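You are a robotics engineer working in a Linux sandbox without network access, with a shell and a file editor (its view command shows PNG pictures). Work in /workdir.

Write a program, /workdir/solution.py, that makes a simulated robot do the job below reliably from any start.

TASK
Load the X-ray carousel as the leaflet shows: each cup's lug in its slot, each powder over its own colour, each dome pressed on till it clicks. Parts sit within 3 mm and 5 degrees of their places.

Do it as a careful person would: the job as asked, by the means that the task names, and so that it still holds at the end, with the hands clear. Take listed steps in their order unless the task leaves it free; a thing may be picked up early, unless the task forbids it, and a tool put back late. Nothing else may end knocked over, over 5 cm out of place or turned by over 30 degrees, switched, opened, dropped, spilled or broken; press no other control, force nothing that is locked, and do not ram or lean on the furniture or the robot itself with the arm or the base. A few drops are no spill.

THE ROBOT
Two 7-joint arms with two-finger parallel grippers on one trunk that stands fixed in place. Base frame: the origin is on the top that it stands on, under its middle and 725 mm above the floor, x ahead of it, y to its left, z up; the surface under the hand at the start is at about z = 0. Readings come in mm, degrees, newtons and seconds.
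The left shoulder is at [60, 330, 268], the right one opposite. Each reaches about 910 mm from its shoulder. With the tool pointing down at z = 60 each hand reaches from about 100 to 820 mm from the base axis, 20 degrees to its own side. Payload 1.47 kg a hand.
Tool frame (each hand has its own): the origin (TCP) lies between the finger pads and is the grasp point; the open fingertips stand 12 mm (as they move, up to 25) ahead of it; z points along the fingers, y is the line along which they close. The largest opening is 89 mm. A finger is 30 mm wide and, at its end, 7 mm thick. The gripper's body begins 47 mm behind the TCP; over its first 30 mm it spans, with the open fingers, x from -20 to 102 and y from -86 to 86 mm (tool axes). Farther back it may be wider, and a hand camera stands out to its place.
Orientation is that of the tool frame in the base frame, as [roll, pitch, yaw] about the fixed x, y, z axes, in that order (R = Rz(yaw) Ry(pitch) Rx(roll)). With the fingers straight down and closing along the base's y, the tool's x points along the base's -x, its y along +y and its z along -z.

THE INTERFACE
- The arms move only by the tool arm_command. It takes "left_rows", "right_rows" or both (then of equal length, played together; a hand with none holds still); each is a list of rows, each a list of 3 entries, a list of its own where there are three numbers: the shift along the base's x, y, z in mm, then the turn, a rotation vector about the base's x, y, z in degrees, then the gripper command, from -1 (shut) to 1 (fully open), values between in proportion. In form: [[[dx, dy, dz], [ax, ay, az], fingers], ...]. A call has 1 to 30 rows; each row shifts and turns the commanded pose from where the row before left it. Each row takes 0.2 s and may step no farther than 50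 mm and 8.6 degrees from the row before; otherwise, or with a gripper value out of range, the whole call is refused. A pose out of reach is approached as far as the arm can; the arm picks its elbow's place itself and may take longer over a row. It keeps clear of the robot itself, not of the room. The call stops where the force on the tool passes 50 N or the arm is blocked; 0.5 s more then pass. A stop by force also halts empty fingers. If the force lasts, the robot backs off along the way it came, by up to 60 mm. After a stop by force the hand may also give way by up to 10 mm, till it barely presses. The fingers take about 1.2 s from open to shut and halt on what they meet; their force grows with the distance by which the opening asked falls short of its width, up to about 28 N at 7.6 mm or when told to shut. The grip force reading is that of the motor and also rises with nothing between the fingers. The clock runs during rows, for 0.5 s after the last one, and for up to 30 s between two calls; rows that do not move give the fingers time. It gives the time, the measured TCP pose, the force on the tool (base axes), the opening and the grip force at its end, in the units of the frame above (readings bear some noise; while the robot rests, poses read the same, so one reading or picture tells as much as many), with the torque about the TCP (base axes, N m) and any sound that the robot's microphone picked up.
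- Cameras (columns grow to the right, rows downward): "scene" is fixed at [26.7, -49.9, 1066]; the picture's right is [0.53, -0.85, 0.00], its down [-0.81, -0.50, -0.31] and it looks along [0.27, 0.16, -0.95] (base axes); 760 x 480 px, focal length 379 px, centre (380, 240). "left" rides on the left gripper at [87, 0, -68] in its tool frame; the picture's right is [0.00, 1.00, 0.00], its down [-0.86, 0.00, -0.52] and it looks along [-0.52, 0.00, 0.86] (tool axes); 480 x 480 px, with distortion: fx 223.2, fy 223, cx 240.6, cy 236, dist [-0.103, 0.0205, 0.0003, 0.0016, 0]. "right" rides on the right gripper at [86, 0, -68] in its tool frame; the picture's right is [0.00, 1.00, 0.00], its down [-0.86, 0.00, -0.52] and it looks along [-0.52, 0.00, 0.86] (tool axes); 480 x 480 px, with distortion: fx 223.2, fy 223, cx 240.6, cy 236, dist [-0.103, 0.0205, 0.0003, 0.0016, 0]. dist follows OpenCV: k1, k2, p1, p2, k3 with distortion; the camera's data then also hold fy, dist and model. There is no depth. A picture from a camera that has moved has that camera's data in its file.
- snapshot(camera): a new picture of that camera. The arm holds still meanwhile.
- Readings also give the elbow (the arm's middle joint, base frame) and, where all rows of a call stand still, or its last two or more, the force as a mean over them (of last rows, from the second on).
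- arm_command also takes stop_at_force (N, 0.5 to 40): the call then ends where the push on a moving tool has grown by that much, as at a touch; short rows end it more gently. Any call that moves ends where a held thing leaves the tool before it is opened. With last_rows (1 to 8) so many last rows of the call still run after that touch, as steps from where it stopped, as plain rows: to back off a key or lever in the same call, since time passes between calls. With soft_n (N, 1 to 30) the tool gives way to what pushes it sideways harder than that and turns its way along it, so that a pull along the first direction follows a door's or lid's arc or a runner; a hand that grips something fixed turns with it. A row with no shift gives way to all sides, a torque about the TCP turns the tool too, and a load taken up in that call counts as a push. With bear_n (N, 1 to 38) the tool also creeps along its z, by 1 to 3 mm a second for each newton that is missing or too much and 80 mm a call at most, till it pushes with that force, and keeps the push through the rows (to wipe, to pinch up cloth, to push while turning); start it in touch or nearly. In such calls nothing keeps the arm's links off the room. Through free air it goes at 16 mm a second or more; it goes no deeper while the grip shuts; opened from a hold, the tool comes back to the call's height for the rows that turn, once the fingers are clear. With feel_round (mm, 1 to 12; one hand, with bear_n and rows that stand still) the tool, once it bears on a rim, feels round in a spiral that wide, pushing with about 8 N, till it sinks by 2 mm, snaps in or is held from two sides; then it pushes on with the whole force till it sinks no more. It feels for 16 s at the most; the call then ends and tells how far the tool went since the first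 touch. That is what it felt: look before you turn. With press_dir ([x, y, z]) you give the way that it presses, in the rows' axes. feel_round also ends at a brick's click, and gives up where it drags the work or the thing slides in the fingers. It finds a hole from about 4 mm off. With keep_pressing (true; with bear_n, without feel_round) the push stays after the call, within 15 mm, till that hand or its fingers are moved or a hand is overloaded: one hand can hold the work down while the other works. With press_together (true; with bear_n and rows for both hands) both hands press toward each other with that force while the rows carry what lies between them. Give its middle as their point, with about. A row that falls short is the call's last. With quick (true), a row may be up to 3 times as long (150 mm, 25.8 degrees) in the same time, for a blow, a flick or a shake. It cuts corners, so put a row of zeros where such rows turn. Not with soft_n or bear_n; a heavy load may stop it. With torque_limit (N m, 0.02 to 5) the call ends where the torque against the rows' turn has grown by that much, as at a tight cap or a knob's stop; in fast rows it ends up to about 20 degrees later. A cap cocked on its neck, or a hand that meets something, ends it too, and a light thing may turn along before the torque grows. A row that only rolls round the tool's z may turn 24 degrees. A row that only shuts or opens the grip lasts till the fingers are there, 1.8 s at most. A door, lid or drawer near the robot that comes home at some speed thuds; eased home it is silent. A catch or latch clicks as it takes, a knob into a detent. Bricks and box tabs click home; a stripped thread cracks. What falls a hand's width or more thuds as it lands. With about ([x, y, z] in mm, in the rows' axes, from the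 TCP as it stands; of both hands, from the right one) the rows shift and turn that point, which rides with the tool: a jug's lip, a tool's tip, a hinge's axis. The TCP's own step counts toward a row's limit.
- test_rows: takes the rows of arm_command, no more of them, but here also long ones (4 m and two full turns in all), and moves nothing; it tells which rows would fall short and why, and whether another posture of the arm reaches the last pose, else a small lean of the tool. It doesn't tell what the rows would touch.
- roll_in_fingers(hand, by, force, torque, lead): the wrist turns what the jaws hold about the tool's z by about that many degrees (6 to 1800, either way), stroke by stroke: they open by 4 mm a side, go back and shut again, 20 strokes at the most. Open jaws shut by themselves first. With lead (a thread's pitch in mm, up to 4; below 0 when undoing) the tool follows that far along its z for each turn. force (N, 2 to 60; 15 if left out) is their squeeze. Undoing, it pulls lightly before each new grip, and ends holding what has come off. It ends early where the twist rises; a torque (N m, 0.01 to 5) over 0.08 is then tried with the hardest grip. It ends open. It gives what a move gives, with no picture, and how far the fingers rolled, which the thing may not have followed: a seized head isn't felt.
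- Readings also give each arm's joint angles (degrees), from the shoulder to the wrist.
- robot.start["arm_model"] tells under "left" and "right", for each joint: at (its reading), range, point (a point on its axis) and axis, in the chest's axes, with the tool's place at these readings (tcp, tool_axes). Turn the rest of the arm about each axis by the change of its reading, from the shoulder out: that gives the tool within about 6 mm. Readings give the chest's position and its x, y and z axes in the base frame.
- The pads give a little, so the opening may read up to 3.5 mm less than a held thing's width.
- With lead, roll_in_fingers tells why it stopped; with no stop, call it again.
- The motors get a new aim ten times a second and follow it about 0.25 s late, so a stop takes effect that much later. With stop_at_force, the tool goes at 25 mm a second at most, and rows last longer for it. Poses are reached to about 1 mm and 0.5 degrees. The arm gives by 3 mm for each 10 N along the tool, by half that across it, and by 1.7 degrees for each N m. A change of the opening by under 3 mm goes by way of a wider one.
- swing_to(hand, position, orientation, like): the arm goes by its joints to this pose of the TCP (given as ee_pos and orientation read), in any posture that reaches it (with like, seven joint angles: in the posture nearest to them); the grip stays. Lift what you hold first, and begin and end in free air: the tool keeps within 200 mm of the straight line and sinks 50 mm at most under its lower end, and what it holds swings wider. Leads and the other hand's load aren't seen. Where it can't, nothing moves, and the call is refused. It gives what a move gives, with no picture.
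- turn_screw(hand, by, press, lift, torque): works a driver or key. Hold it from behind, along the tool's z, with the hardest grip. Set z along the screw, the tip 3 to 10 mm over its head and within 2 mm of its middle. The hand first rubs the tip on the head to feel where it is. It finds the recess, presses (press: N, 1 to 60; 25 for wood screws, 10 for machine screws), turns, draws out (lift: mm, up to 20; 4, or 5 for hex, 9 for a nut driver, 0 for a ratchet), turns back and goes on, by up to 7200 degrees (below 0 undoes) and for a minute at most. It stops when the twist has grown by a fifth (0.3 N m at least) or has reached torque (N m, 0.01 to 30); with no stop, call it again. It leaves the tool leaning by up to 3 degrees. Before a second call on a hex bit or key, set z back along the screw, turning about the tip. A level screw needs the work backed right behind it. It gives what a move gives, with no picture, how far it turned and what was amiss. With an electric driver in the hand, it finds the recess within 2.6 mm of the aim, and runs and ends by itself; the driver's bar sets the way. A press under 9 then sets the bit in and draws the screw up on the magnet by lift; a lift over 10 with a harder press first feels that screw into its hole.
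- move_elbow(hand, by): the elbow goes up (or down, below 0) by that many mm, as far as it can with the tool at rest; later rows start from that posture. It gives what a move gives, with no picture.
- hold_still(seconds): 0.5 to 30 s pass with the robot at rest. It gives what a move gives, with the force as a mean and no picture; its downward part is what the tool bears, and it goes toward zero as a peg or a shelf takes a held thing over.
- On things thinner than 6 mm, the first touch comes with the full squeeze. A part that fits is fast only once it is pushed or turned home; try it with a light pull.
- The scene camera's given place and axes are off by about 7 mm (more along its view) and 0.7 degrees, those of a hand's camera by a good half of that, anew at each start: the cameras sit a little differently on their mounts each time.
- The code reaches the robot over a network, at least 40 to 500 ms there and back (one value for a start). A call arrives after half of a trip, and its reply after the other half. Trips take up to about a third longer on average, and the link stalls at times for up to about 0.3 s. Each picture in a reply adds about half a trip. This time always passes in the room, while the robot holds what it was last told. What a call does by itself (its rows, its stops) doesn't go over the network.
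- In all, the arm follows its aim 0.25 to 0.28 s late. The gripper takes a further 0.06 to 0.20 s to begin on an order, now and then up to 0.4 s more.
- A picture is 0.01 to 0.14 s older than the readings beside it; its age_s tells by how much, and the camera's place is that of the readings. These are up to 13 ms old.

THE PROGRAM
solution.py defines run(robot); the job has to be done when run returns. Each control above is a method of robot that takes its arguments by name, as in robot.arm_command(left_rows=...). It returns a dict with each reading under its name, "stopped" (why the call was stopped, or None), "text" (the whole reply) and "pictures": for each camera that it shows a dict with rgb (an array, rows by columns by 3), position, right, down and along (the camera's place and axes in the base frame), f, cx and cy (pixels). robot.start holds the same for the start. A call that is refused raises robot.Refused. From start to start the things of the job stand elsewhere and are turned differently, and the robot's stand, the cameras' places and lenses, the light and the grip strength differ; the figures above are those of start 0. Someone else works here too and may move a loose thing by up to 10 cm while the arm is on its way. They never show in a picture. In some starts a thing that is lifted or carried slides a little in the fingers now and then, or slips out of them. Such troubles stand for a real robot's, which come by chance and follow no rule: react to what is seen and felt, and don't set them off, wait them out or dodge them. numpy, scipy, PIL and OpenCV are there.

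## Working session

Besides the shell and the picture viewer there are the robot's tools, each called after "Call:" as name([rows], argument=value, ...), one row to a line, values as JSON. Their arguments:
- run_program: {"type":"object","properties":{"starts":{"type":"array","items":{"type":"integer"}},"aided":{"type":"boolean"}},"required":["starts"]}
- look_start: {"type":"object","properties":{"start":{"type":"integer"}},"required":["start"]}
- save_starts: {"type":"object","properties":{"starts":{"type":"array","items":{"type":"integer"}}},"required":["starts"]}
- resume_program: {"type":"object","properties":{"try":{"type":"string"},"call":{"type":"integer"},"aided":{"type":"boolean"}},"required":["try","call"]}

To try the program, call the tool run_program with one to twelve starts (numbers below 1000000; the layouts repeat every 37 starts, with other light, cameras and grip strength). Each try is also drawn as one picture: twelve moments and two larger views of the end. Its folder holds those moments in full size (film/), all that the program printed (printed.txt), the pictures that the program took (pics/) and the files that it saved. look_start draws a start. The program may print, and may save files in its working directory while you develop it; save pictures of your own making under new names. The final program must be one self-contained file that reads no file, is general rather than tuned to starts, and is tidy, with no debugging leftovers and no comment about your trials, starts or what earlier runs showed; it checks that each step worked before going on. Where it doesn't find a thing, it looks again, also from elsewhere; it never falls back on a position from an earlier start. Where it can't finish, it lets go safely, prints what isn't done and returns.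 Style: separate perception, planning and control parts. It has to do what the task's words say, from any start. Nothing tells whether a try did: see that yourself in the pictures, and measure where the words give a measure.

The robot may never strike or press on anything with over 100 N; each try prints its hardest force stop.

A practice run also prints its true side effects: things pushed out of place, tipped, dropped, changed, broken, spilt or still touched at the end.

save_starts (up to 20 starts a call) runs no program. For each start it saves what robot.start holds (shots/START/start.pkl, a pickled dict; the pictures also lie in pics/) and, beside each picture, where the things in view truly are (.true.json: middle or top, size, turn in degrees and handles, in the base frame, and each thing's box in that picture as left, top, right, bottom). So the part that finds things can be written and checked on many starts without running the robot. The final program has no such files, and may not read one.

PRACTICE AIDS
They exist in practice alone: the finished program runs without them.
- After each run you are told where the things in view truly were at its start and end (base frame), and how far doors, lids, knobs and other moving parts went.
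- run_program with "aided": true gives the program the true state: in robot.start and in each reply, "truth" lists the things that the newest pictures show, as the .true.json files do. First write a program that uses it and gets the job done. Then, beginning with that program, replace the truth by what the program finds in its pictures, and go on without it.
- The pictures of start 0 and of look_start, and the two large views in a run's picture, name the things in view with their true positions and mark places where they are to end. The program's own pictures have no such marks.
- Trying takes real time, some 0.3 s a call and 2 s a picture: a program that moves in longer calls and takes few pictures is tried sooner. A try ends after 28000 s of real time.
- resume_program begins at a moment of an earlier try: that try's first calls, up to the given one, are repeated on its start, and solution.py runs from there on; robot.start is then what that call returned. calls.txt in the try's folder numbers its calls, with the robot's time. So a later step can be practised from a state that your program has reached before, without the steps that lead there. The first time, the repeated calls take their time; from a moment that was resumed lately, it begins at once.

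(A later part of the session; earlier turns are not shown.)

```bash
cd /workdir && cat src/1_geometry.py src/2_view.py
```

```text
"""Load the X-ray carousel in the leaflet's order: four cups, four powders, four domes.

The file has five parts: geometry (sizes and frames), perception (pictures to poses),
planning (poses to grasps and paths), control (paths to robot calls) and the job.
Lengths are in mm, angles in degrees and forces in newtons.
"""
from collections import Counter
from contextlib import contextmanager, suppress
from copy import copy
from dataclasses import dataclass, field
from functools import partial
from typing import NamedTuple

import cv2
import numpy as np
from scipy.ndimage import gaussian_filter1d, maximum_filter
from scipy.sparse.csgraph import dijkstra
from scipy.spatial.transform import Rotation

# ======================================================================================
# Geometry
# ======================================================================================


class Shape(NamedTuple):
    """One kind of part. Its frame lies in the middle of its foot; a cup's lug is on +x."""
    name: str
    radius: float
    height: float
    wall: float     # height of the straight wall by which it is gripped
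    seat: float     # height of its foot over the bench when it is in place
    depth: float    # how far it slides into or over its mate
    free: float     # height over its foot that the fingertips must leave free


CUP = Shape("cup", radius=22, height=22, wall=16, seat=12, depth=6, free=7.8)
POWDER = Shape("powder", radius=15, height=14, wall=13, seat=29, depth=5, free=6.6)
DOME = Shape("dome", radius=22, height=25, wall=10, seat=28, depth=6, free=2.2)
STACK = (CUP, POWDER, DOME)
CLUTTER_TOP = 26.0      # no part on the bench stands higher

LUG_END, LUG_HALF_WIDTH, LUG_TOP = 30.0, 3.0, 6.0
PLATE_RADIUS, PLATE_TOP, KNOB_RADIUS, KNOB_TOP = 88.0, 12.0, 11.0, 38.0
RING_CIRCLE, RING_INNER, RING_OUTER, RING_TOP = 53.0, 23.0, 29.0, 18.0
STATIONS = {"red": 0.0, "blue": 90.0, "yellow": 180.0, "green": 270.0}
LEAFLET_HALF_WIDTH, LEAFLET_LENGTH, LEAFLET_SLOPE = 210.0, 298.0, 62.0

HANDS = ("left", "right")
OTHER = {"left": "right", "right": "left"}
SHOULDER = {"left": np.array([60.0, 330.0, 268.0]), "right": np.array([60.0, -330.0, 268.0])}
ARM_LENGTH, WRIST_OFFSET, WRIST_BACK = 649.0, 76.0, 247.0
MAST = np.array([[0.0, 0.0, 115.0], [-200.0, 0.0, 850.0]])
MAST_PLATE = np.array([[-108.0, -30.0, 95.0], [82.0, 30.0, 120.0]])
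MAST_FOOT_RADIUS, MAST_FOOT_TOP, FLANGE_RADIUS, FLANGE_TOP = 47.0, 95.0, 64.0, 12.0
FULL_GAP, FINGER_HALF_WIDTH = 89.0, 15.0
UP = np.array([0.0, 0.0, 1.0])
BENCH_CELLS = np.array([[x, y, 0.0] for x in range(-200, 926, 25) for y in range(-900, 901, 25)])


class Setback(Exception):
    """A step did not work; the job takes stock and tries again."""


def wrap(angle):
    return (angle + 180.0) % 360.0 - 180.0


def length(vectors):
    return np.linalg.norm(vectors, axis=-1)


def unit(vectors):
    return vectors / np.maximum(length(vectors), 1e-9)[..., None]


def heading(vectors):
    return np.degrees(np.arctan2(vectors[..., 1], vectors[..., 0]))


def direction(angles):
    radians = np.radians(angles)
    return np.stack([np.cos(radians), np.sin(radians), np.zeros_like(radians)], -1)


def frame(position=(0, 0, 0), turn=(0, 0, 0)):
    """Poses (4 x 4) from positions and rotation vectors; both may be arrays."""
    position, turn = np.broadcast_arrays(np.asarray(position, float), np.asarray(turn, float))
    pose = np.tile(np.eye(4), position.shape[:-1] + (1, 1))
    matrices = Rotation.from_rotvec(np.radians(turn.reshape(-1, 3))).as_matrix()
    pose[..., :3, :3] = matrices.reshape(turn.shape[:-1] + (3, 3))
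    pose[..., :3, 3] = position
    return pose


def upright(position=(0, 0, 0), yaw=0.0):
    return frame(position, np.multiply.outer(yaw, UP))


def origin(pose):
    return pose[..., :3, 3]


def yaw_of(pose):
    return heading(pose[..., :3, 0])


def tilt_of(pose):
    return np.degrees(np.arccos(np.clip(pose[..., 2, 2], -1, 1)))


def turn_between(start, end):
    return Rotation.from_matrix(end[:3, :3] @ start[:3, :3].T).as_rotvec(degrees=True)


def between(start, end, shares):
    """Poses at these shares of the straight way from one pose to another."""
    shift, turn = origin(end) - origin(start), turn_between(start, end)
    shares = np.asarray(shares)[..., None]
    return frame(origin(start) + shares * shift, shares * turn) @ frame(-origin(start)) @ start


def raised(pose, height):
    return frame(height * UP) @ pose


def apply(pose, points):
    """Points (n x 3) carried by one pose or by an array of poses."""
    return points @ np.swapaxes(pose[..., :3, :3], -1, -2) + pose[..., None, :3, 3]


def circle(radius, z, step=15.0):
    return radius * direction(np.arange(0.0, 360.0, step)) + z * UP


def cylinder(radius, foot, top):
    return np.vstack([circle(radius, foot), circle(radius, top)])


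def lattice(*axes):
    return np.stack(np.meshgrid(*axes, indexing="ij"), -1).reshape(-1, len(axes)).astype(float)


def leaflet_point(across, up):
    """Points of the printed sheet. The leaflet's frame is mid foot edge, with y to the back."""
    slope = np.radians(LEAFLET_SLOPE)
    return np.stack(np.broadcast_arrays(across, up * np.cos(slope), up * np.sin(slope)), -1)


def station_frame(colour, z=0.0):
    """A station in the carousel's frame; its x runs out through the slot."""
    return upright(yaw=STATIONS[colour]) @ frame([RING_CIRCLE, 0, z])


def fingertip(gap):
    """How far the fingertips stand ahead of the TCP at this opening."""
    return np.interp(gap, [0, 30, 44, 60, 75, FULL_GAP], [24.8, 24.7, 23.5, 21.1, 17.3, 12.3])


class Posture(NamedTuple):
    """One arm as it was last read."""
    tool: np.ndarray
    elbow: np.ndarray
    joints: np.ndarray
    gap: float


@dataclass(eq=False)
class Part:
    """A loose part as it was last seen."""
    shape: Shape
    pose: np.ndarray
    colour: str = ""
    lug_seen: bool = False
    score: float = 0.0
    error: float = 0.0      # how far off its place may be
    examined: bool = False
    relays: int = 0         # how often it has been set down on the way
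    failures: Counter = field(default_factory=Counter)      # of each hand to pick it up

    def __str__(self):
        return f"{self.colour} {self.shape.name}".strip()

    @property
    def standing(self):
        """Whether it stands on the bench, rather than lies on something."""
        return origin(self.pose)[2] < 0.5


@dataclass
class World:
    """All that is known about the bench."""
    leaflet: np.ndarray = None
    leaflet_error: float = 14.0
    carousel: np.ndarray = None
    parts: list = field(default_factory=list)
    places: list = field(default_factory=list)      # where parts have stood: open bench for certain
    mishaps: list = field(default_factory=list)     # hands and tool poses with which a step has failed
    loaded: dict = field(default_factory=lambda: dict.fromkeys(STATIONS, 0))
    doubt: np.ndarray = field(default_factory=lambda: np.ones(len(BENCH_CELLS)))    # may a part hide here

    def seat(self, colour, shape):
        return self.carousel @ station_frame(colour, shape.seat)

    def stack_top(self, colour):
        return max([RING_TOP] + [shape.seat + shape.height for shape in STACK[:self.loaded[colour]]])

    def stations_for(self, shape, colour=""):
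        """The stations that take such a part next."""
        return [station for station, count in self.loaded.items()
                if count == STACK.index(shape) and colour in ("", station)]

    def station_capped_by(self, part):
        """The station, if any, on whose cup a loose dome sits squarely."""
        return next((station for station in self.stations_for(DOME) if part.shape is DOME and tilt_of(part.pose) < 7
                     and length(origin(part.pose) - origin(self.seat(station, DOME))) < 3), None)

    def suspect(self, point):
        """Note that a part probably lies near this point."""
        self.doubt += 20 * np.exp(-(length((BENCH_CELLS - point)[:, :2]) / 90) ** 2)


# ======================================================================================
# Perception
# ======================================================================================

GREY = np.array([0.3, 0.45, 0.25])
HUES = {"red": 3.0, "yellow": 46.0, "green": 135.0, "blue": 217.0}
CHROMA = {"red": np.array([1.0, -0.5, -0.5]), "yellow": np.array([0.5, 0.5, -1.0]),
          "green": np.array([-0.7, 1.0, -0.3]), "blue": np.array([-1.0, 0.0, 1.0])}


def read(image, pixels):
    """Interpolated values of an image at pixel places; zero outside it."""
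    flat = np.clip(pixels, -9, 9999).astype(np.float32).reshape(-1, pixels.shape[-2], 2)
    return cv2.remap(image, flat, None, cv2.INTER_LINEAR).reshape(pixels.shape[:-1] + image.shape[2:])


class View:
    """A white-balanced picture with its camera's pose and the error that this pose may cause.

    Masks tell which pixels may show a loose part (clear), its foot (bench) or the leaflet (backdrop).
    """

    def __init__(self, picture, pose, error=0.0):
        self.pose, self.error = pose, error
        self.focal = np.array([picture["f"], picture.get("fy", picture["f"])])
        self.centre = np.array([picture["cx"], picture["cy"]])
        self.distortion = np.asarray(picture.get("dist", np.zeros(5)), float)
        rgb = picture["rgb"].astype(np.float32)
        some = rgb[::4, ::4].reshape(-1, 3) + 1
        some = some[some.sum(1) >= np.median(some.sum(1))]
        cast = np.median(some / some.mean(1, keepdims=True), 0)
        self.rgb = rgb / np.clip(cast, 0.75, 1.3)
        self.grey = (self.rgb @ GREY).astype(np.float32)
        self.clear, self.bench, self.backdrop = np.ones((3, *self.grey.shape), np.float32)

    def __copy__(self):
        twin = object.__new__(View)
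        vars(twin).update(vars(self), clear=self.clear.copy(), bench=self.bench.copy())
        return twin

    def pixels(self, points):
        """Pixel places of points that are given in the camera's frame."""
        k1, k2, p1, p2, k3 = self.distortion
        depth = np.maximum(points[..., 2], 0.15 * length(points))
        x, y = points[..., 0] / depth, points[..., 1] / depth
        r2 = x * x + y * y
        gain = 1 + r2 * (k1 + r2 * (k2 + r2 * k3)) + 99 * (points[..., 2] <= 0)
        return self.centre + self.focal * np.stack(
            [x * gain + 2 * p1 * x * y + p2 * (r2 + 2 * x * x),
             y * gain + 2 * p2 * x * y + p1 * (r2 + 2 * y * y)], -1)

    def project(self, points):
        return self.pixels((points - origin(self.pose)) @ self.pose[:3, :3])

    def on_plane(self, pixels, z):
        """Where the rays of these pixels meet the level plane at height z."""
        flat = ((np.reshape(pixels, (-1, 1, 2)) - self.centre) / self.focal).astype(float)
        flat = cv2.undistortPoints(flat, np.eye(3), self.distortion)[:, 0]
        rays = np.c_[flat, np.ones(len(flat))] @ self.pose[:3, :3].T
        eye = origin(self.pose)
        return eye + rays * ((z - eye[2]) / np.minimum(rays[:, 2:], -0.01))

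    def scale(self, points):
        """Pixels to the mm at these points."""
        return self.focal[0] / length(points - origin(self.pose))

    def error_at(self, point):
        """How far off a place measured in this view may be."""
        return self.error + 1.25 / self.scale(point) ** 2 / unit(origin(self.pose) - point)[2]

    def shows(self, points):
        return read(self.clear, self.project(points)) > 0.99

    def shows_bench(self, points):
        return read(self.bench, self.project(points)) > 0.99

    def blot(self, points, *masks):
        """Strike a convex body from these masks. The lens bends its border, so that is drawn in short steps."""
        rays = unit((points - origin(self.pose)) @ self.pose[:3, :3])
        rays = rays[rays[:, 2] > 0.01]
        if len(rays) > 2:
            corners = rays[cv2.convexHull(np.float32(rays[:, :2] / rays[:, 2:]), returnPoints=False).ravel()]
            border = self.pixels(np.linspace(corners, np.roll(corners, -1, 0), 12, axis=1).reshape(-1, 3))
            for mask in masks:
                cv2.fillPoly(mask, [border.clip(-9999, 9999).round().astype(np.int32)], 0)

    def hide(self, points):
        """Mask a convex body."""
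        self.blot(points, self.clear, self.bench)

    def hide_standing(self, points):
        """Mask a convex body before whose foot a part may stand."""
        self.blot(points, self.bench)
        if points[:, 2].max() > CLUTTER_TOP:
            self.hide(np.maximum(points, [-np.inf, -np.inf, CLUTTER_TOP]))

    def hide_rod(self, start, end, radius):
        ball = radius * unit(lattice(*[[-1, -0.4, 0.4, 1]] * 3))
        knots = np.linspace(start, end, 5)
        for one, other in zip(knots, knots[1:]):
            self.hide(np.vstack([one + ball, other + ball]))

    def colour_map(self, colour):
        """How surely (0 to 1) each pixel has this colour."""
        hue, saturation, value = cv2.split(cv2.cvtColor(self.rgb, cv2.COLOR_RGB2HSV))
        vivid = np.clip((saturation * value / (value + 15) - 0.15) / 0.12, 0, 1)
        return (vivid * np.clip((26 - np.abs(wrap(hue - HUES[colour]))) / 8, 0, 1)).astype(np.float32)

    def edge_field(self, faint, unshade=0.0):
        """The slope of lightness, less a share of soft shading, scaled to length 1 where it is well over faint."""
        sharp, soft = (cv2.GaussianBlur(np.log(self.grey + 25), (0, 0), blur) for blur in (0.7, 3))
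        smooth = sharp - unshade * soft
        slope = np.dstack([cv2.Sobel(smooth, cv2.CV_32F, dx, 1 - dx) / 8 for dx in (1, 0)])
        power = (slope * slope).sum(2)
        return slope * (self.clear / np.sqrt(power + 6 * float(np.median(power)) + faint ** 2))[..., None]


def camera_pose(picture):
    pose = frame(picture["position"])
    axes = np.array([picture["right"], picture["down"], picture["along"]]).T
    pose[:3, :3] = Rotation.from_matrix(axes).as_matrix()
    return pose


def hide_gripper(view, tool, gap, margin):
    """Mask the hand that carries the camera."""
    tip, half = fingertip(gap), FINGER_HALF_WIDTH + margin
    for side in (-1, 1):
        inner = gap / 2 - margin / 2
        view.hide(apply(tool, np.vstack([
            lattice([-half, half], [side * inner, side * (gap / 2 + 7 + margin)], [tip + margin]),
            lattice([-half, half], [side * inner, side * (gap / 2 + 16 + margin)], [tip - 44])])))
        view.hide(apply(tool, np.vstack([
            lattice([-half, half], [side * inner, side * (gap / 2 + 26 + margin)], [tip - 42 + margin]),
            lattice([-half, half], [side * (gap / 2 + 4), side * (gap / 2 + 50)], [-66])])))
    view.hide(apply(tool, lattice([10, 36 + margin], [-90, 90], [-52 + margin, -80])))


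def hide_stand(view):
    """Mask the mast and the arms' columns."""
    view.hide_standing(cylinder(MAST_FOOT_RADIUS + 4, 0, MAST_FOOT_TOP))
    view.hide(lattice(*(MAST_PLATE + [[-4], [4]]).T))
    view.hide_rod(*MAST, 22)
    for shoulder in SHOULDER.values():
        foot = shoulder * [1, 1, 0]
        view.hide_standing(foot + cylinder(FLANGE_RADIUS + 3, 0, FLANGE_TOP))
        view.hide_standing(foot + cylinder(50, 0, 80))
        view.hide(foot + lattice([-105, 0], [-30, 30], [0, 60]))
        view.hide_rod(foot + 80 * UP, shoulder, 52)


def hide_arm(view, hand, elbow, tool):
    wrist, palm, camera = apply(tool, np.array([[0, 0, -WRIST_BACK], [0, 0, -45], [92, 0, -78]]))
    view.hide_rod(SHOULDER[hand], elbow, 85)
    view.hide_rod(elbow, wrist, 80)
    view.hide_rod(wrist, palm, 68)
    view.hide_rod(palm, camera, 26)


def hide_leaflet(view, leaflet):
    across, up = lattice(np.linspace(-1, 1, 9) * (LEAFLET_HALF_WIDTH + 10),
                         np.linspace(-8, LEAFLET_LENGTH + 10, 7)).T
    view.hide_standing(apply(leaflet, leaflet_point(across, up) - [0, 6, 0]))


def hide_part(view, shape, pose, margin):
    view.hide(apply(pose, cylinder(shape.radius + margin, -margin, shape.height)))
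    if shape is CUP:
        half = LUG_HALF_WIDTH + margin
        view.hide(apply(pose, lattice([0, LUG_END + margin], [-half, half], [-margin, LUG_TOP])))


# ---- Outlines of the things, and fitting them to the edges in a picture -----------------

class Edges(NamedTuple):
    """Points on edges. Across a signed edge, rgb @ channel grows in the direction outward."""
    points: np.ndarray
    tangents: np.ndarray
    outward: np.ndarray
    channel: np.ndarray
    signed: np.ndarray


def edge(points, tangents, outward, channel=None):
    """An edge from its points; without a channel it may be light to dark or dark to light."""
    columns = np.broadcast_arrays(points, tangents, outward, GREY if channel is None else channel)
    return Edges(*columns, np.full(len(points), channel is not None))


def join(edges):
    return Edges(*map(np.concatenate, zip(*edges)))


def rim(eye, radius, z, facing=(-1, 1), channel=None, angles=None, centre=np.zeros(3)):
    """The stretch of a level circle whose outer side faces the eye, in plan, by a cosine in this range."""
    outward = direction(np.arange(0, 360, 10.0) if angles is None else angles)
    points = centre + radius * outward + z * UP
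    cosine = (unit((eye - points) * [1, 1, 0]) * outward).sum(1)
    keep = (cosine.clip(-1, 1) >= facing[0]) & (cosine.clip(-1, 1) <= facing[1])
    return edge(points[keep], np.cross(UP, outward[keep]), outward[keep], channel)


def lug_outline(eye, lifted=False):
    """The lug's skyline; aloft, where the ground may be as black, only so much as has the cup behind it."""
    low, high = np.array([[CUP.radius, -LUG_HALF_WIDTH, 0], [LUG_END, LUG_HALF_WIDTH, LUG_TOP]])
    middle, half, axes = (low + high) / 2, (high - low) / 2, np.eye(3)
    edges = []
    for along in range(3):
        for first, second in lattice([-1, 1], [-1, 1]):
            faces = first * axes[along - 1], second * axes[along - 2]
            centre = middle + half * sum(faces)
            if (faces[0] @ (eye - centre) > 0) != (faces[1] @ (eye - centre) > 0):
                points = centre + np.outer(np.linspace(-0.6, 0.6, 6), half * axes[along])
                backed = length((points + (points - eye) * points[:, 2:] / eye[2])[:, :2]) < CUP.radius
                keep = ~behind_cup(points, eye) & (backed | (not lifted))
                edges.append(edge(points[keep], axes[along], sum(faces), GREY))
    return join(edges)


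def behind_cup(points, eye):
    """Whether the cup's body hides these points of its own frame from the eye."""
    rays = eye - points
    reach = (CUP.wall - points[..., 2]) / np.maximum(rays[..., 2], 1)
    nearest = -(points * rays)[..., :2].sum(-1) / np.maximum(length(rays[..., :2]) ** 2, 1)
    passing = points + rays * np.clip(nearest, 0, reach)[..., None]
    return length(passing[..., :2]) < CUP.radius - 0.3


def glass_outline(eye):
    """The skyline of a dome's glass, which is half an ellipsoid."""
    centre, size = 10.0 * UP, np.array([20.0, 20.0, 14.6])
    sight = (eye - centre) / size
    distance, sight = length(sight), unit(sight)
    side = unit(np.cross(UP, sight + [1e-6, 0, 0]))
    around = circle(1, 0, 10.0)[:, :2] @ [side, np.cross(sight, side)]
    points = sight / distance + np.sqrt(1 - distance ** -2) * around
    keep = points[:, 2] > 0.15
    return edge(centre + size * points[keep], size * np.cross(sight, around[keep]), around[keep])


def cup_outline(eye, lifted=False):
    """The edges of a cup that do not move with the light: its lug, its flanks and, aloft, its skyline."""
    edges = [lug_outline(eye, lifted), rim(eye, 22.0, 16.0, (-0.35, 0.35)), rim(eye, 16.0, 21.6, (-0.35, 0.35), GREY)]
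    return join(edges + lifted * [rim(eye, 22.0, 0.3, (0.15, 1)), rim(eye, 17.5, 20.8, (-1, -0.35))])


def part_outline(shape, eye, colour=""):
    """The round edges of a part that show from the eye, all in the part's frame."""
    if shape is CUP:
        edges = [rim(eye, 22.0, 0.3, (0.15, 1)), rim(eye, 22.0, 16.0, (-0.35, 1)),
                 rim(eye, 17.8, 20.5, (0.35, 1), -GREY), rim(eye, 16.0, 21.0, (-1, 0.35), GREY),
                 rim(eye, 14.6, 17.0, (-1, 0), -GREY)]
    elif shape is POWDER:
        gain, loss = (CHROMA[colour], -CHROMA[colour]) if colour else (None, None)
        edges = [rim(eye, 12.85, 13.4, channel=loss), rim(eye, 15.0, 11.4, (0.2, 1), gain),
                 rim(eye, 15.0, 5.4, (0.2, 1), loss), rim(eye, 14.6, 12.2, (-1, 0))]
    else:
        edges = [rim(eye, 21.8, 0.2, (0.05, 1), GREY), rim(eye, 21.6, 9.4, (-1, 0), GREY),
                 rim(eye, 20.0, 10.0, (0.1, 1), -GREY), glass_outline(eye)]
    return join(edges)


def held_outline(part, eye):
    """The edges of a part in the fingers that show against any ground."""
    if part.shape is DOME:
        return join([rim(eye, 21.8, 0.4, (0.3, 1), GREY, np.arange(0, 360, 3.0)), rim(eye, 21.6, 9.4, (-1, 0), GREY),
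                     rim(eye, 21.75, 10.0, (0.3, 1), -GREY), rim(eye, 19.75, 10.0, (0.1, 1), -GREY)])
    return cup_outline(eye, lifted=True) if part.shape is CUP else part_outline(POWDER, eye, part.colour)


def carousel_outline(eye):
    edges = [rim(eye, PLATE_RADIUS, 10.3, (-1, 0), GREY, np.arange(0, 360, 5.0))]
    for colour, angle in STATIONS.items():
        ring = {"angles": angle + np.arange(20, 341, 8.0), "centre": RING_CIRCLE * direction(angle)}
        edges += [rim(eye, RING_OUTER, RING_TOP, (-1, 1), -CHROMA[colour], **ring),
                  rim(eye, RING_OUTER, PLATE_TOP, (0.3, 1), -CHROMA[colour], **ring),
                  rim(eye, RING_INNER, RING_TOP, (0, 1), CHROMA[colour], **ring)]
    return join(edges)


def eye_in(pose, view):
    return origin(np.linalg.inv(pose) @ view.pose)


def trace(view, edges, seen_as):
    """Pixel places and outward normals of edges whose frame has the pose seen_as in the camera."""
    pixels, along, out = (view.pixels(apply(seen_as, edges.points + 0.05 * step))
                          for step in (0, edges.tangents, edges.outward))
    normals = unit((along - pixels)[..., ::-1] * [1, -1])
    return pixels, normals * np.where(((out - pixels) * normals).sum(-1) < 0, -1, 1)[..., None]


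def doubled(vectors):
    """Plane vectors with their angles doubled, so that opposite ones become the same."""
    x, y = vectors[..., 0], vectors[..., 1]
    return np.stack([x * x - y * y, 2 * x * y], -1)


def pose_scores(view, edges, poses):
    """How well (up to 1) the picture's edges follow a colourless outline at each of these poses."""
    def scores(some):
        pixels, normals = trace(view, edges, np.linalg.inv(view.pose) @ some)
        slope = read(edge_field, pixels)
        across = (slope * normals).sum(-1) * edges.channel.sum(1)
        astray = length(slope) ** 2 - across ** 2
        return (across * np.where(edges.signed, np.abs(across), across) - astray).mean(-1)

    edge_field = view.edge_field(faint=0.04, unshade=0.7)
    return np.concatenate([scores(poses[first:first + 2000]) for first in range(0, len(poses), 2000)])


def best_pose(view, edges, poses):
    return poses[pose_scores(view, edges, poses).argmax()]


def match_edges(view, edges, seen_as, reach):
    """Search across each edge point for the picture's edge; gives points, pixels and normals."""
    pixels, normals = trace(view, edges, seen_as)
    steps = np.arange(-reach - 2, reach + 2.01, 0.25)
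    lines = pixels[:, None] + normals[:, None] * steps[:, None]
    signal = (read(view.rgb, lines) * edges.channel[:, None]).sum(-1)
    slope = 4 * gaussian_filter1d(signal, 2.5, axis=1, order=1)[:, 7:-7]
    slope, steps = np.where(edges.signed[:, None], slope, np.abs(slope)), steps[8:-8]
    before, here, after = slope[:, :-2], slope[:, 1:-1], slope[:, 2:]
    peaks = here * ((here >= before) & (here > after) & (here > 1.0))
    best = np.arange(len(pixels)), (peaks * np.exp(-(steps / reach) ** 2)).argmax(1)
    bend = np.minimum((before - 2 * here + after)[best], -1e-6)
    shift = steps[best[1]] + 0.125 * (before - after)[best] / bend
    shown = read(view.clear, lines[:, 8:-8]).min(1) > 0.99
    found = shown & (peaks[best] > 0)
    return edges.points[found], (pixels + normals * shift[:, None])[found], normals[found], shown.sum()


class Fit(NamedTuple):
    values: np.ndarray
    share: float    # of the outline in sight that lies on an edge, in the worst view
    count: int      # outline points that lie on an edge, in the worst view


def fit_outline(views, outline, seen_as, spread, reaches=(4, 3, 2, 2)):
    """Fit the values for which the poses seen_as(values), one a view, put an outline on its edges.

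    The values start at zero, and spread tells how far from zero each may well be.
    """
    def errors(values):
        return [((view.pixels(apply(pose, points)) - pixels) * normals).sum(1)
                for view, pose, (points, pixels, normals, _) in zip(views, seen_as(values), matches)]

    values, prior = np.zeros(len(spread)), np.diag(np.asarray(spread, float) ** -2)
    for reach in reaches:
        matches = [match_edges(view, outline(origin(np.linalg.inv(pose))), pose, reach)
                   for view, pose in zip(views, seen_as(values))]
        error = np.concatenate(errors(values))
        slopes = np.array([np.concatenate(errors(values + 0.01 * axis)) - error
                           for axis in np.eye(len(values))]) / 0.01
        step = np.zeros(len(values))
        for width in reach * np.array([1, 0.5, 0.25, 0.25]):
            weighted = slopes / (1 + ((error + step @ slopes) / width) ** 2)
            step = -np.linalg.solve(weighted @ slopes.T + prior, weighted @ error + prior @ values)
        values = values + step
    counts = np.array([(np.abs(error) < 0.9).sum() for error in errors(values)])
    return Fit(values, (counts / np.maximum([match[3] for match in matches], 1)).min(), counts.min())


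def fit_pose(view, outline, pose, spread, reaches=(4, 3, 2, 2)):
    """Refine a pose; spread is given for shifts along and turns about its own axes, 0 for none."""
    free = np.flatnonzero(spread)

    def moved(values):
        return pose @ frame(*(values @ np.eye(6)[free]).reshape(2, 3))

    to_camera = np.linalg.inv(view.pose)
    fit = fit_outline([view], outline, lambda values: [to_camera @ moved(values)],
                      np.take(spread, free), reaches)
    return moved(fit.values), fit
```

```bash
cd /workdir && cat src/3_find.py src/4_watch.py
```

```text
# ---- The leaflet ------------------------------------------------------------------------

# The leaflet's drawings as ellipses: across, up, half width, half height, darkness.
LEAFLET_DRAWINGS = ((-135, 192, 61, 41, 1.0), (-1, 185, 54, 40, 0.45), (133, 184, 53, 38, 0.45),
                    (-135, 52, 51, 37, 0.4), (0, 68, 61, 41, 0.8), (133, 67, 52, 52, 0.8))


def leaflet_darkness(across, up):
    darkness = 0.35 * ((up > 270) & (across < 40))
    for centre, level, half_width, half_height, dark in LEAFLET_DRAWINGS:
        radius = np.hypot((across - centre) / half_width, (up - level) / half_height)
        darkness = darkness + dark * np.clip((1 - radius) / 0.2 + 0.5, 0, 1)
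    return darkness


def leaflet_match(view, yaw, feet, step):
    """Correlation of the leaflet's print with a view, for a grid of foot points with rows across it."""
    dark = cv2.GaussianBlur(-np.log(view.grey + 15), (0, 0), 0.2 * step)
    layers = view.backdrop[..., None] * np.dstack([np.ones_like(dark), dark, dark * dark])
    across = np.arange(-(204 // step), 204 // step + 1) * step
    rows = np.arange(10, 295, max(step, 15))
    plain, printed, squared = 0, 0, 0
    for up in rows:
        seen = read(layers, view.project(feet + apply(upright(yaw=yaw), leaflet_point([0], up))))
        darkness = leaflet_darkness(across, up)[None]
        plain, printed, squared = (
            total + cv2.filter2D(seen.astype(float), -1, darkness ** power, borderType=cv2.BORDER_CONSTANT)
            for power, total in enumerate((plain, printed, squared)))
    count = plain[..., 0] + 1e-3
    covariance = printed[..., 1] - printed[..., 0] * plain[..., 1] / count
    print_spread = squared[..., 0] - printed[..., 0] ** 2 / count + 1
    view_spread = plain[..., 2] - plain[..., 1] ** 2 / count + 0.02 * count
    return covariance / np.sqrt(print_spread * np.abs(view_spread)), count / (len(rows) * len(across))


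def best_leaflet(views, guess, turns, half_width, half_depth, step):
    """How well the views show the leaflet at the best pose around a guess, and that pose."""
    best = (-1, None)
    across = np.arange(-half_width - 205, half_width + 205, step)
    grid = lattice(np.arange(-half_depth, half_depth, step), across, [0])[:, [1, 0, 2]]
    for yaw in yaw_of(guess) + turns:
        feet = apply(upright(origin(guess), yaw), grid).reshape(-1, len(across), 3)
        matches = (leaflet_match(view, yaw, feet, step) for view in views)
        score = sum(correlation ** 3 * shown for correlation, shown in matches) * (np.abs(across) <= half_width)
        if score.max() > best[0]:
            best = score.max(), upright(feet.reshape(-1, 3)[score.argmax()], yaw)
    return best


def find_leaflet(views):
    """The pose of the leaflet, which faces the robot, or None."""
    _, pose = best_leaflet(views, upright([480, 0, 0], -90), np.arange(-66, 67, 6), 520, 260, 13)
    score, pose = best_leaflet(views, pose, np.arange(-5, 5.1, 1.25), 24, 24, 4)
    return pose if score > 0.15 else None


# ---- The carousel -----------------------------------------------------------------------

def spot_carousel(view):
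    """A rough pose of the carousel from its four coloured rings, or None."""
    step = 2.5
    xs, ys = np.arange(-150, 850, step), np.arange(-800, 800, step)
    ground = lattice(xs, ys, [RING_TOP]).reshape(len(xs), len(ys), 3)
    pixels = view.project(ground)
    clear = read(view.bench, pixels)
    radius = length(lattice(*[np.arange(-17, 18) * step] * 2)).reshape(35, 35)
    band = (np.abs(radius - (RING_INNER + RING_OUTER) / 2) < 3).astype(np.float32)
    beside = (np.abs(radius - 39) < 3).astype(np.float32)
    kernel = band / band.sum() - beside / beside.sum()
    pad = int(RING_CIRCLE / step) + 2
    rings = {colour: np.pad(np.sqrt(np.clip(cv2.filter2D(
        read(view.colour_map(colour), pixels) * clear, -1, kernel), 0, 1)), pad) for colour in STATIONS}
    best = (1.5, None)
    for yaw in np.arange(0, 360, 3.0):
        score = 0
        for colour, angle in STATIONS.items():
            i, j, _ = pad + np.round(RING_CIRCLE * direction(yaw + angle) / step).astype(int)
            score = score + rings[colour][i:i + len(xs), j:j + len(ys)]
        if score.max() > best[0]:
            best = score.max(), upright(ground.reshape(-1, 3)[score.argmax()] * [1, 1, 0], yaw)
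    return best[1]


def hide_load(view, carousel, world):
    """Mask what stands over the carousel's rings."""
    view.hide(apply(carousel, cylinder(KNOB_RADIUS + 1, RING_TOP, KNOB_TOP)))
    for colour, count in world.loaded.items():
        for shape in STACK[:count]:
            body = cylinder(shape.radius, max(shape.seat, RING_TOP), shape.seat + shape.wall)
            crown = circle(0.8 * shape.radius, shape.seat + shape.height)
            view.hide(apply(carousel @ station_frame(colour), np.vstack([body, crown])))


def find_carousel(view, world):
    """The carousel's pose in a view, or None. It is sought first where it was last seen."""
    def refine(guess):
        masked = copy(view)
        hide_load(masked, guess, world)
        pose, fit = fit_pose(masked, carousel_outline, guess, (5, 5, 5 if view.error else 0, 0, 0, 5),
                             (6, 4, 3, 2, 2))
        return upright(origin(pose) * [1, 1, 0], yaw_of(pose)) if fit.share > 0.5 and fit.count > 35 else None

    pose = None if world.carousel is None else refine(world.carousel)
    if pose is None and (guess := spot_carousel(view)) is not None:
        pose = refine(guess)
    return pose


def calibrate_camera(views, carousel, world):
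    """The correction of a hand camera's mount under which all its views show one carousel.

    Gives that correction and the carousel's pose, or None where the views do not agree.
    """
    def unpack(values):
        return frame(values[:3], values[3:6]), carousel @ upright([*values[6:8], 0], values[8])

    def seen_as(values):
        correction, pose = unpack(values)
        return [np.linalg.inv(view.pose @ correction) @ pose for view in views]

    for view in views:
        hide_load(view, carousel, world)
    fit = fit_outline(views, carousel_outline, seen_as, (4, 4, 4, 0.5, 0.5, 0.5, 8, 8, 4),
                      (9, 7, 5, 4, 3, 2, 2))
    return unpack(fit.values) if fit.share > 0.55 and fit.count > 40 else None


# ---- The parts --------------------------------------------------------------------------

LUG_SCORE = 0.36


def lug_turns(view, pose):
    """The turns of a cup about its own axis that put its x on something dark and narrow, the likeliest first."""
    angles = np.arange(0, 360, 2.0)
    spots = apply(upright(yaw=angles), lattice(np.arange(22, 34, 1.0), [0], [LUG_TOP - 2]))
    pixels = view.project(apply(pose, spots))
    shown = (read(view.clear, pixels) > 0.99).all(1)
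    light = gaussian_filter1d(gaussian_filter1d(read(view.grey, pixels), 1.2, axis=1).min(1), 2, mode="wrap")
    beside = np.minimum(np.roll(light, 10), np.roll(light, -10))
    contrast = (1 - light / (beside + 1)) * shown
    peaks = np.flatnonzero((contrast > 0.15) & (contrast == maximum_filter(contrast, 11, mode="wrap")))
    return angles[peaks[np.argsort(-contrast[peaks])][:3]]


def lug_score(view, pose):
    """How well (up to 1) the picture shows a lug where a cup at this pose has it."""
    edges = lug_outline(eye_in(pose, view))
    return pose_scores(view, edges, pose[None])[0] if len(edges.points) > 13 else 0.0


def scan_outline(view, edge_field, shape):
    """Places on the bench where the outline of an upright part fits the picture."""
    tile, pad = 32, 80
    padded = cv2.copyMakeBorder(edge_field, *[pad, pad + tile] * 2, cv2.BORDER_CONSTANT)
    rows, columns = view.grey.shape
    scores = np.zeros((rows + tile, columns + tile), np.float32)
    corners = lattice(range(0, columns, tile), range(0, rows, tile)).astype(int)
    for corner, point in zip(corners, view.on_plane(corners + tile // 2, shape.wall)):
        left, top = corner
        if length(point - [350, 0, 0]) > 1000 or view.scale(point) < 0.3 \
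                or not view.clear[top:top + tile, left:left + tile].any():
            continue
        pose = frame(point - shape.wall * UP)
        pixels, normals = trace(view, part_outline(shape, eye_in(pose, view)), np.linalg.inv(view.pose) @ pose)
        starts = corner + pad + np.clip(np.round(pixels - corner - tile // 2), -pad, pad).astype(int)
        total = sum(padded[v:v + tile, u:u + tile] @ weight for (u, v), weight in zip(starts, doubled(normals)))
        scores[top:top + tile, left:left + tile] = total / len(starts)
    peaks = np.argwhere((scores > 0.25) & (scores == maximum_filter(scores, 7)))
    if not len(peaks):
        return []
    feet = view.on_plane(peaks[np.argsort(-scores[tuple(peaks.T)]), ::-1], shape.wall) - shape.wall * UP
    return feet[view.shows_bench(feet[:, None] + circle(shape.radius, 0)).mean(1) > 0.7][:40]


def tones(view, shape, pose):
    """The colour on top of a part, if any, and the log odds that it has a dome's dark rim and amber glass."""
    def rgb(*circles):
        return read(view.rgb, view.project(apply(pose, np.array([circle(*size) for size in circles])))) + 2

    top = np.median(rgb((4, 15), (9, 15)), (0, 1))
    bench = np.median(rgb((shape.radius + 14, shape.wall / 2)), (0, 1))
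    hue, saturation, value = cv2.cvtColor(top[None, None], cv2.COLOR_RGB2HSV)[0, 0]
    colour = min(HUES, key=lambda name: abs(wrap(hue - HUES[name])))
    vivid = saturation * value / (value + 15) > 0.27 and abs(wrap(hue - HUES[colour])) < 25
    wall = np.median((rgb((21, 10), (21.5, 7), (21.5, 3.5)) @ GREY).min(0))
    amber = np.log(top * top / bench) @ [0.5, 0, -0.5]
    return colour if vivid else "", 13.5 + 100 * amber - 15 * (wall + top @ GREY) / (bench @ GREY)


def roundness(view, edge_field, shape, pose):
    """How well (up to 1) the picture's edges follow the least supported third of a part's outline."""
    pixels, normals = trace(view, part_outline(shape, eye_in(pose, view)), np.linalg.inv(view.pose) @ pose)
    scores = (read(edge_field, pixels) * doubled(normals)).sum(-1)
    sectors = (heading(normals) // 60).astype(int) % 6
    return np.sort(np.bincount(sectors, scores, 6) / np.maximum(np.bincount(sectors, None, 6), 1))[:2].mean()


def measure_cup(view, pose):
    """A cup's pose, and whether its lug shows. Its rims are faint and alike, so all places near are tried."""
    shifts = frame(lattice(*[np.arange(-11, 11.1, 0.55)] * 2, [0]))
    pose = best_pose(view, part_outline(CUP, eye_in(pose, view)), pose @ shifts)
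    moves = lattice(*[np.arange(-2.4, 2.5, 0.6)] * 2, [0], np.arange(-9, 9.1, 1.5))
    for turn in lug_turns(view, pose):
        turned = pose @ upright(yaw=turn)
        eye = eye_in(turned, view)
        turned = best_pose(view, join([part_outline(CUP, eye), lug_outline(eye)]),
                           turned @ upright(moves[:, :3], moves[:, 3]))
        if lug_score(view, turned) > LUG_SCORE:
            return fit_pose(view, cup_outline, turned, (1, 1, 0, 0, 0, 3), (2, 1.5))[0], True
    return pose @ upright(yaw=heading(-eye_in(pose, view))), False


def measure_standing(view, shape, pose, colour):
    """The exact pose of a part that stands upright about at this pose, and whether a lug shows."""
    if shape is CUP:
        return measure_cup(view, pose)
    return fit_pose(view, lambda eye: part_outline(shape, eye, colour), pose, (2, 2, 0, 0, 0, 0), (3, 2, 1.5))[0], False


def identify(view, edge_field, shape, guess, known):
    """The part of this shape that stands about at the guessed pose and how sure (0 to 3) its kind is, or None.

    A cup in the shade looks much like a dome, so its lug and what was seen there before count as well.
    """
    colour, _ = tones(view, shape, guess)
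    if bool(colour) != (shape is POWDER) or roundness(view, edge_field, shape, guess) < 0.05 \
            or view.shows(apply(guess, circle(shape.radius, shape.wall))).mean() < 0.85:
        return None
    pose, lug_seen = measure_standing(view, shape, guess, colour)
    score = max(roundness(view, edge_field, shape, tried) for tried in (guess, pose))
    before = [part for part in known if length(origin(part.pose) - origin(pose)) < 20]
    domed = max(tones(view, shape, tried)[1] for tried in (guess, pose)) \
        + 2 * any(part.shape is DOME for part in before) - 4 * (lug_seen or any(part.lug_seen for part in before))
    if score < (0.12 if colour else 0.2) or (not colour and domed > 0) != (shape is DOME):
        return None
    sureness = {CUP: 2 * lug_seen, POWDER: 3, DOME: min(domed, 3)}[shape]
    return Part(shape, pose, colour, lug_seen, score, view.error_at(origin(pose))), sureness


def find_parts(view, known=()):
    """All parts that stand upright on the bench in the clear part of a view."""
    def distinct(part, other):
        middles = np.array([origin(one.pose) + one.shape.height / 2 * UP for one in (part, other)])
        room = part.shape.radius + other.shape.radius
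        return length(middles[0] - middles[1]) > room - 6 \
            and length(np.diff(view.project(middles), axis=0))[0] > 0.55 * room * view.scale(middles[0])

    edge_field = doubled(view.edge_field(faint=0.008))
    found = [identify(view, edge_field, shape, frame(point), known)
             for shape in STACK for point in scan_outline(view, edge_field, shape)]
    parts = []
    for part, _ in sorted(filter(None, found), key=lambda pair: (-pair[1], -pair[0].score)):
        if all(distinct(part, other) for other in parts):
            parts.append(part)
    return parts


def measure_held(view, part, pose, way, limits):
    """The pose of a gripped part that may have slid along this way and turned about its own axis, or None."""
    def moved(values):
        return frame(np.multiply.outer(values[..., 0], way)) @ pose @ upright(yaw=values[..., 1])

    eye, to_camera = eye_in(pose, view), np.linalg.inv(view.pose)
    lug_shows = part.shape is CUP and abs(heading(eye)) < 80
    moves = lattice(np.arange(*limits, 0.5), np.arange(-24, 25, 1.5) if lug_shows else [0])
    body = held_outline(part, eye) if part.shape is DOME else part_outline(part.shape, eye)
    edges = join([body] + 2 * lug_shows * [lug_outline(eye, lifted=True)])
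    start = moves[(pose_scores(view, edges, moved(moves)) - np.abs(moves) @ [0.005, 0.002]).argmax()]
    fit = fit_outline([view], partial(held_outline, part), lambda values: [to_camera @ moved(start + values)],
                      (1.0, 3.0 if lug_shows else 0.01), (2, 2))
    return moved(start + fit.values) if fit.share > 0.3 else None


def shows_part(view, part):
    """Whether a view shows a part about at its pose."""
    if part.colour:
        top = view.project(apply(part.pose, circle(8, part.shape.height)))
        return read(view.colour_map(part.colour), top).mean() > 0.5
    poses = part.pose @ frame(lattice(*[np.arange(-1.5, 1.6, 0.75)] * 3))
    return pose_scores(view, part_outline(part.shape, eye_in(part.pose, view)), poses).max() > 0.22


# ---- Parts that lie on other things ------------------------------------------------------

# The height of each thing's top against the distance from its axis.
PROFILES = {"cup": ([0, 15.9, 16, 18, 18.1, 22], [17, 17, 22, 22, 16, 16]),
            "powder": ([0, 15], [14, 14]),
            "dome": ([0, 8, 14, 18, 20, 22], [24.6, 23.4, 20.4, 16.4, 10, 10]),
            "ring": ([0, RING_INNER - 0.1, RING_INNER, RING_OUTER], [0, 0, RING_TOP, RING_TOP]),
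            "plate": ([0, KNOB_RADIUS, KNOB_RADIUS + 0.1, PLATE_RADIUS], [KNOB_TOP, KNOB_TOP, PLATE_TOP, PLATE_TOP])}


def relief(world, points):
    """How high the known things stand at these points of the bench."""
    things = [("plate", world.carousel), *((part.shape.name, part.pose) for part in world.parts if part.standing)]
    for station, count in world.loaded.items():
        things += [("ring", world.carousel @ station_frame(station)),
                   *((shape.name, world.seat(station, shape)) for shape in STACK[:count])]
    heights = np.zeros(len(points), np.float32)
    for name, pose in things:
        top = origin(pose)[2] + np.interp(length((points - origin(pose))[:, :2]), *PROFILES[name], right=-99)
        np.maximum(heights, top, out=heights)
    return heights


def lying_poses(world, shape, centre, reach):
    """For each mm of a square, the pose in which a part would lie on whatever is under it."""
    rim_size, size = int(shape.radius), 2 * reach + 1
    span = np.arange(-reach - rim_size, reach + rim_size + 1)
    ground = relief(world, centre + lattice(span, span, [0])).reshape(len(span), len(span))
    sole = [circle(shape.radius - 0.4, 0, 7.5)] + [circle(shape.radius * share, 0, 30.0) for share in (0.4, 0.75)]
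    sole = (np.vstack(sole) if shape is not DOME else np.vstack([sole[0], circle(19, 0)])).round().astype(int)
    turns = lattice(*[np.arange(-36, 37, 3)] * 2, [0])
    turns = turns[length(turns) <= 36]
    lowest, best = np.full((size, size), np.inf), np.zeros((size, size), int)
    for index, normal in enumerate(frame(turn=turns)[:, :3, 2]):
        drops = (sole @ normal / normal[2]).astype(np.float32)
        heights = np.max([ground[i:i + size, j:j + size] + drop for (i, j, _), drop in zip(sole + rim_size, drops)], 0)
        best[heights < lowest] = index
        lowest = np.minimum(lowest, heights)
    places = centre * [1, 1, 0] + lattice(*[span[rim_size:-rim_size]] * 2, [0]) + lowest.reshape(-1, 1) * UP
    return frame(places, turns[best.ravel()])[lowest.ravel() > 1]


def find_lying(views, world, part, centre, reach):
    """The pose near centre in which the views best show this part lying on something, and how well."""
    def scores(poses):
        total = 0
        for view in views:
            eye = origin(view.pose) - origin(poses).mean(0)
            total = total + pose_scores(view, part_outline(part.shape, eye), poses)
            if part.colour:
                tops = view.project(apply(poses, np.vstack([circle(radius, 14, 45.0) for radius in (4, 10)])))
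                total = total + 0.5 * (read(view.colour_map(part.colour), tops).mean(1) - 0.6)
        return total / len(views)

    poses = lying_poses(world, part.shape, centre, reach)
    _, patches = np.unique((origin(poses) - centre + 20)[:, :2] // 40, axis=0, return_inverse=True)
    found = []
    for patch in np.unique(patches):
        some = poses[patches.ravel() == patch]
        found.append(max(zip(scores(some), some), key=lambda pair: pair[0]))
    best = (0.0, None)
    for score, pose in sorted(found, key=lambda pair: -pair[0])[:3]:
        for step in (1.0, 1.0, 0.5):
            moves = lattice(*[[-step, 0, step]] * 5, [0])
            some = pose @ frame(moves[:, :3], 2 * moves[:, 3:])
            score, pose = max(zip(scores(some) - 0.002 * length(moves), some), key=lambda pair: pair[0])
        best = max(best, (score, pose), key=lambda pair: pair[0])
    return best[1], best[0]


# ---- Keeping the world up to date ---------------------------------------------------------

def merge_parts(world, view, found):
    """Enter the parts found in a view, and strike those that it plainly shows to be gone."""
    def apart(pair):
        return length(origin(pair[0].pose) - origin(pair[1].pose))

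    unmatched, new = list(world.parts), list(found)
    for old, seen in sorted(((old, seen) for old in world.parts for seen in found if str(old) == str(seen)), key=apart):
        if old in unmatched and seen in new and apart((old, seen)) < 22 + old.error + seen.error:
            unmatched.remove(old)
            new.remove(seen)
            moved = apart((old, seen)) > 1 + old.error + seen.error
            if old.lug_seen and not seen.lug_seen and not moved:
                seen.pose, seen.lug_seen = upright(origin(seen.pose), yaw_of(old.pose)), True
            if moved or seen.error < old.error + 1:
                old.pose, old.lug_seen, old.error = seen.pose, seen.lug_seen, seen.error
            elif seen.lug_seen and not old.lug_seen:
                old.pose, old.lug_seen = upright(origin(old.pose), yaw_of(seen.pose)), True
            old.score = max(old.score, seen.score)
    for old in unmatched:
        around = apply(old.pose, cylinder(old.shape.radius + 5, 0, old.shape.height))
        if not view.error and view.scale(origin(old.pose)) > 0.85 and view.shows_bench(around).all():
            world.parts.remove(old)
            world.suspect(origin(old.pose))
    world.parts += new
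    world.places += [origin(part.pose) for part in found if (part.score > 0.42 or part.lug_seen) and part.error < 30]


class Cameras:
    """Takes pictures, masks the robot in them, and enters what they show in the world."""

    def __init__(self, robot, arms, world):
        self.robot, self.arms, self.world = robot, arms, world
        self.mounts = {hand: np.linalg.inv(arms[hand].tool) @ camera_pose(robot.start["pictures"][hand])
                       for hand in HANDS}
        self.calibrated = set()

    def hand_view(self, hand, picture):
        """A hand camera's picture with only its own gripper masked."""
        posture, exact = self.arms[hand], hand in self.calibrated
        view = View(picture, posture.tool @ self.mounts[hand], 0 if exact else 12)
        hide_gripper(view, posture.tool, posture.gap, 2 if exact else 6)
        return view

    def blank_view(self, hand):
        """A view that only serves to tell what the hand's camera can see."""
        return self.hand_view(hand, self.robot.start["pictures"][hand])

    def view(self, camera, picture=None):
        picture = picture or self.robot.snapshot(camera=camera)["pictures"][camera]
        view = self.hand_view(camera, picture) if camera in HANDS else View(picture, camera_pose(picture), 25)
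        hide_stand(view)
        for hand in HANDS:
            if hand != camera:
                hide_arm(view, hand, self.arms[hand].elbow, self.arms[hand].tool)
        view.backdrop = view.bench.copy()
        if self.world.leaflet is not None:
            hide_leaflet(view, self.world.leaflet)
        return view

    def calibrate(self, hand, views):
        """Correct a hand camera's mount by its views of the carousel; tells whether they agree."""
        result = calibrate_camera(views, self.world.carousel, self.world)
        if result is not None:
            correction, self.world.carousel = result
            self.mounts[hand] = self.mounts[hand] @ correction
            self.calibrated.add(hand)
        return result is not None

    def note_leaflet(self, views):
        """Enter a closer measure of the leaflet's pose, if these views show enough of it."""
        score, pose = best_leaflet(views, self.world.leaflet, np.arange(-6, 6.1, 1.0), 28, 28, 4)
        if score > 0.1:
            self.world.leaflet, self.world.leaflet_error = pose, 7.0

    def note_carousel(self, view):
        """Enter the carousel's pose if the view shows it, and tell whether it does."""
        known, pose = self.world.carousel, find_carousel(view, self.world)
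        if pose is not None:
            error = view.error_at(origin(pose))
            if known is None or error < 3 or length(origin(pose) - origin(known)) > error:
                self.world.carousel = pose
        return pose is not None

    def note(self, view):
        """Enter all that a view shows of the bench."""
        self.note_carousel(view)
        world, view = self.world, without_carousel(view, self.world)
        found = find_parts(view, world.parts)
        merge_parts(world, view, [part for part in found if bench_prior(world, origin(part.pose)) > 0.02])
        world.doubt *= 1 - cell_quality(view)


def without_carousel(view, world):
    """A copy of a view in which the carousel and its load are masked."""
    view = copy(view)
    if world.carousel is not None:
        view.hide_standing(apply(world.carousel, cylinder(PLATE_RADIUS + 1, 0, PLATE_TOP)))
        hide_load(view, world.carousel, world)
    return view


def bench_prior(world, points):
    """How likely (up to 1) parts are to stand at these points: they are set out before the leaflet."""
    across, back, _ = ((points - origin(world.leaflet)) @ world.leaflet[:3, :3]).T
    return np.exp(-(across / 580) ** 4 - ((back + 220) / 320) ** 4)


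def cell_quality(view):
    """How likely a view is to reveal a part in each cell of the bench."""
    corners = BENCH_CELLS[:, None] + circle(24, 12, 90.0)
    return view.shows_bench(corners).all(1) * np.interp(view.scale(BENCH_CELLS), [0.3, 0.45, 0.7], [0, 0.7, 0.95])
```

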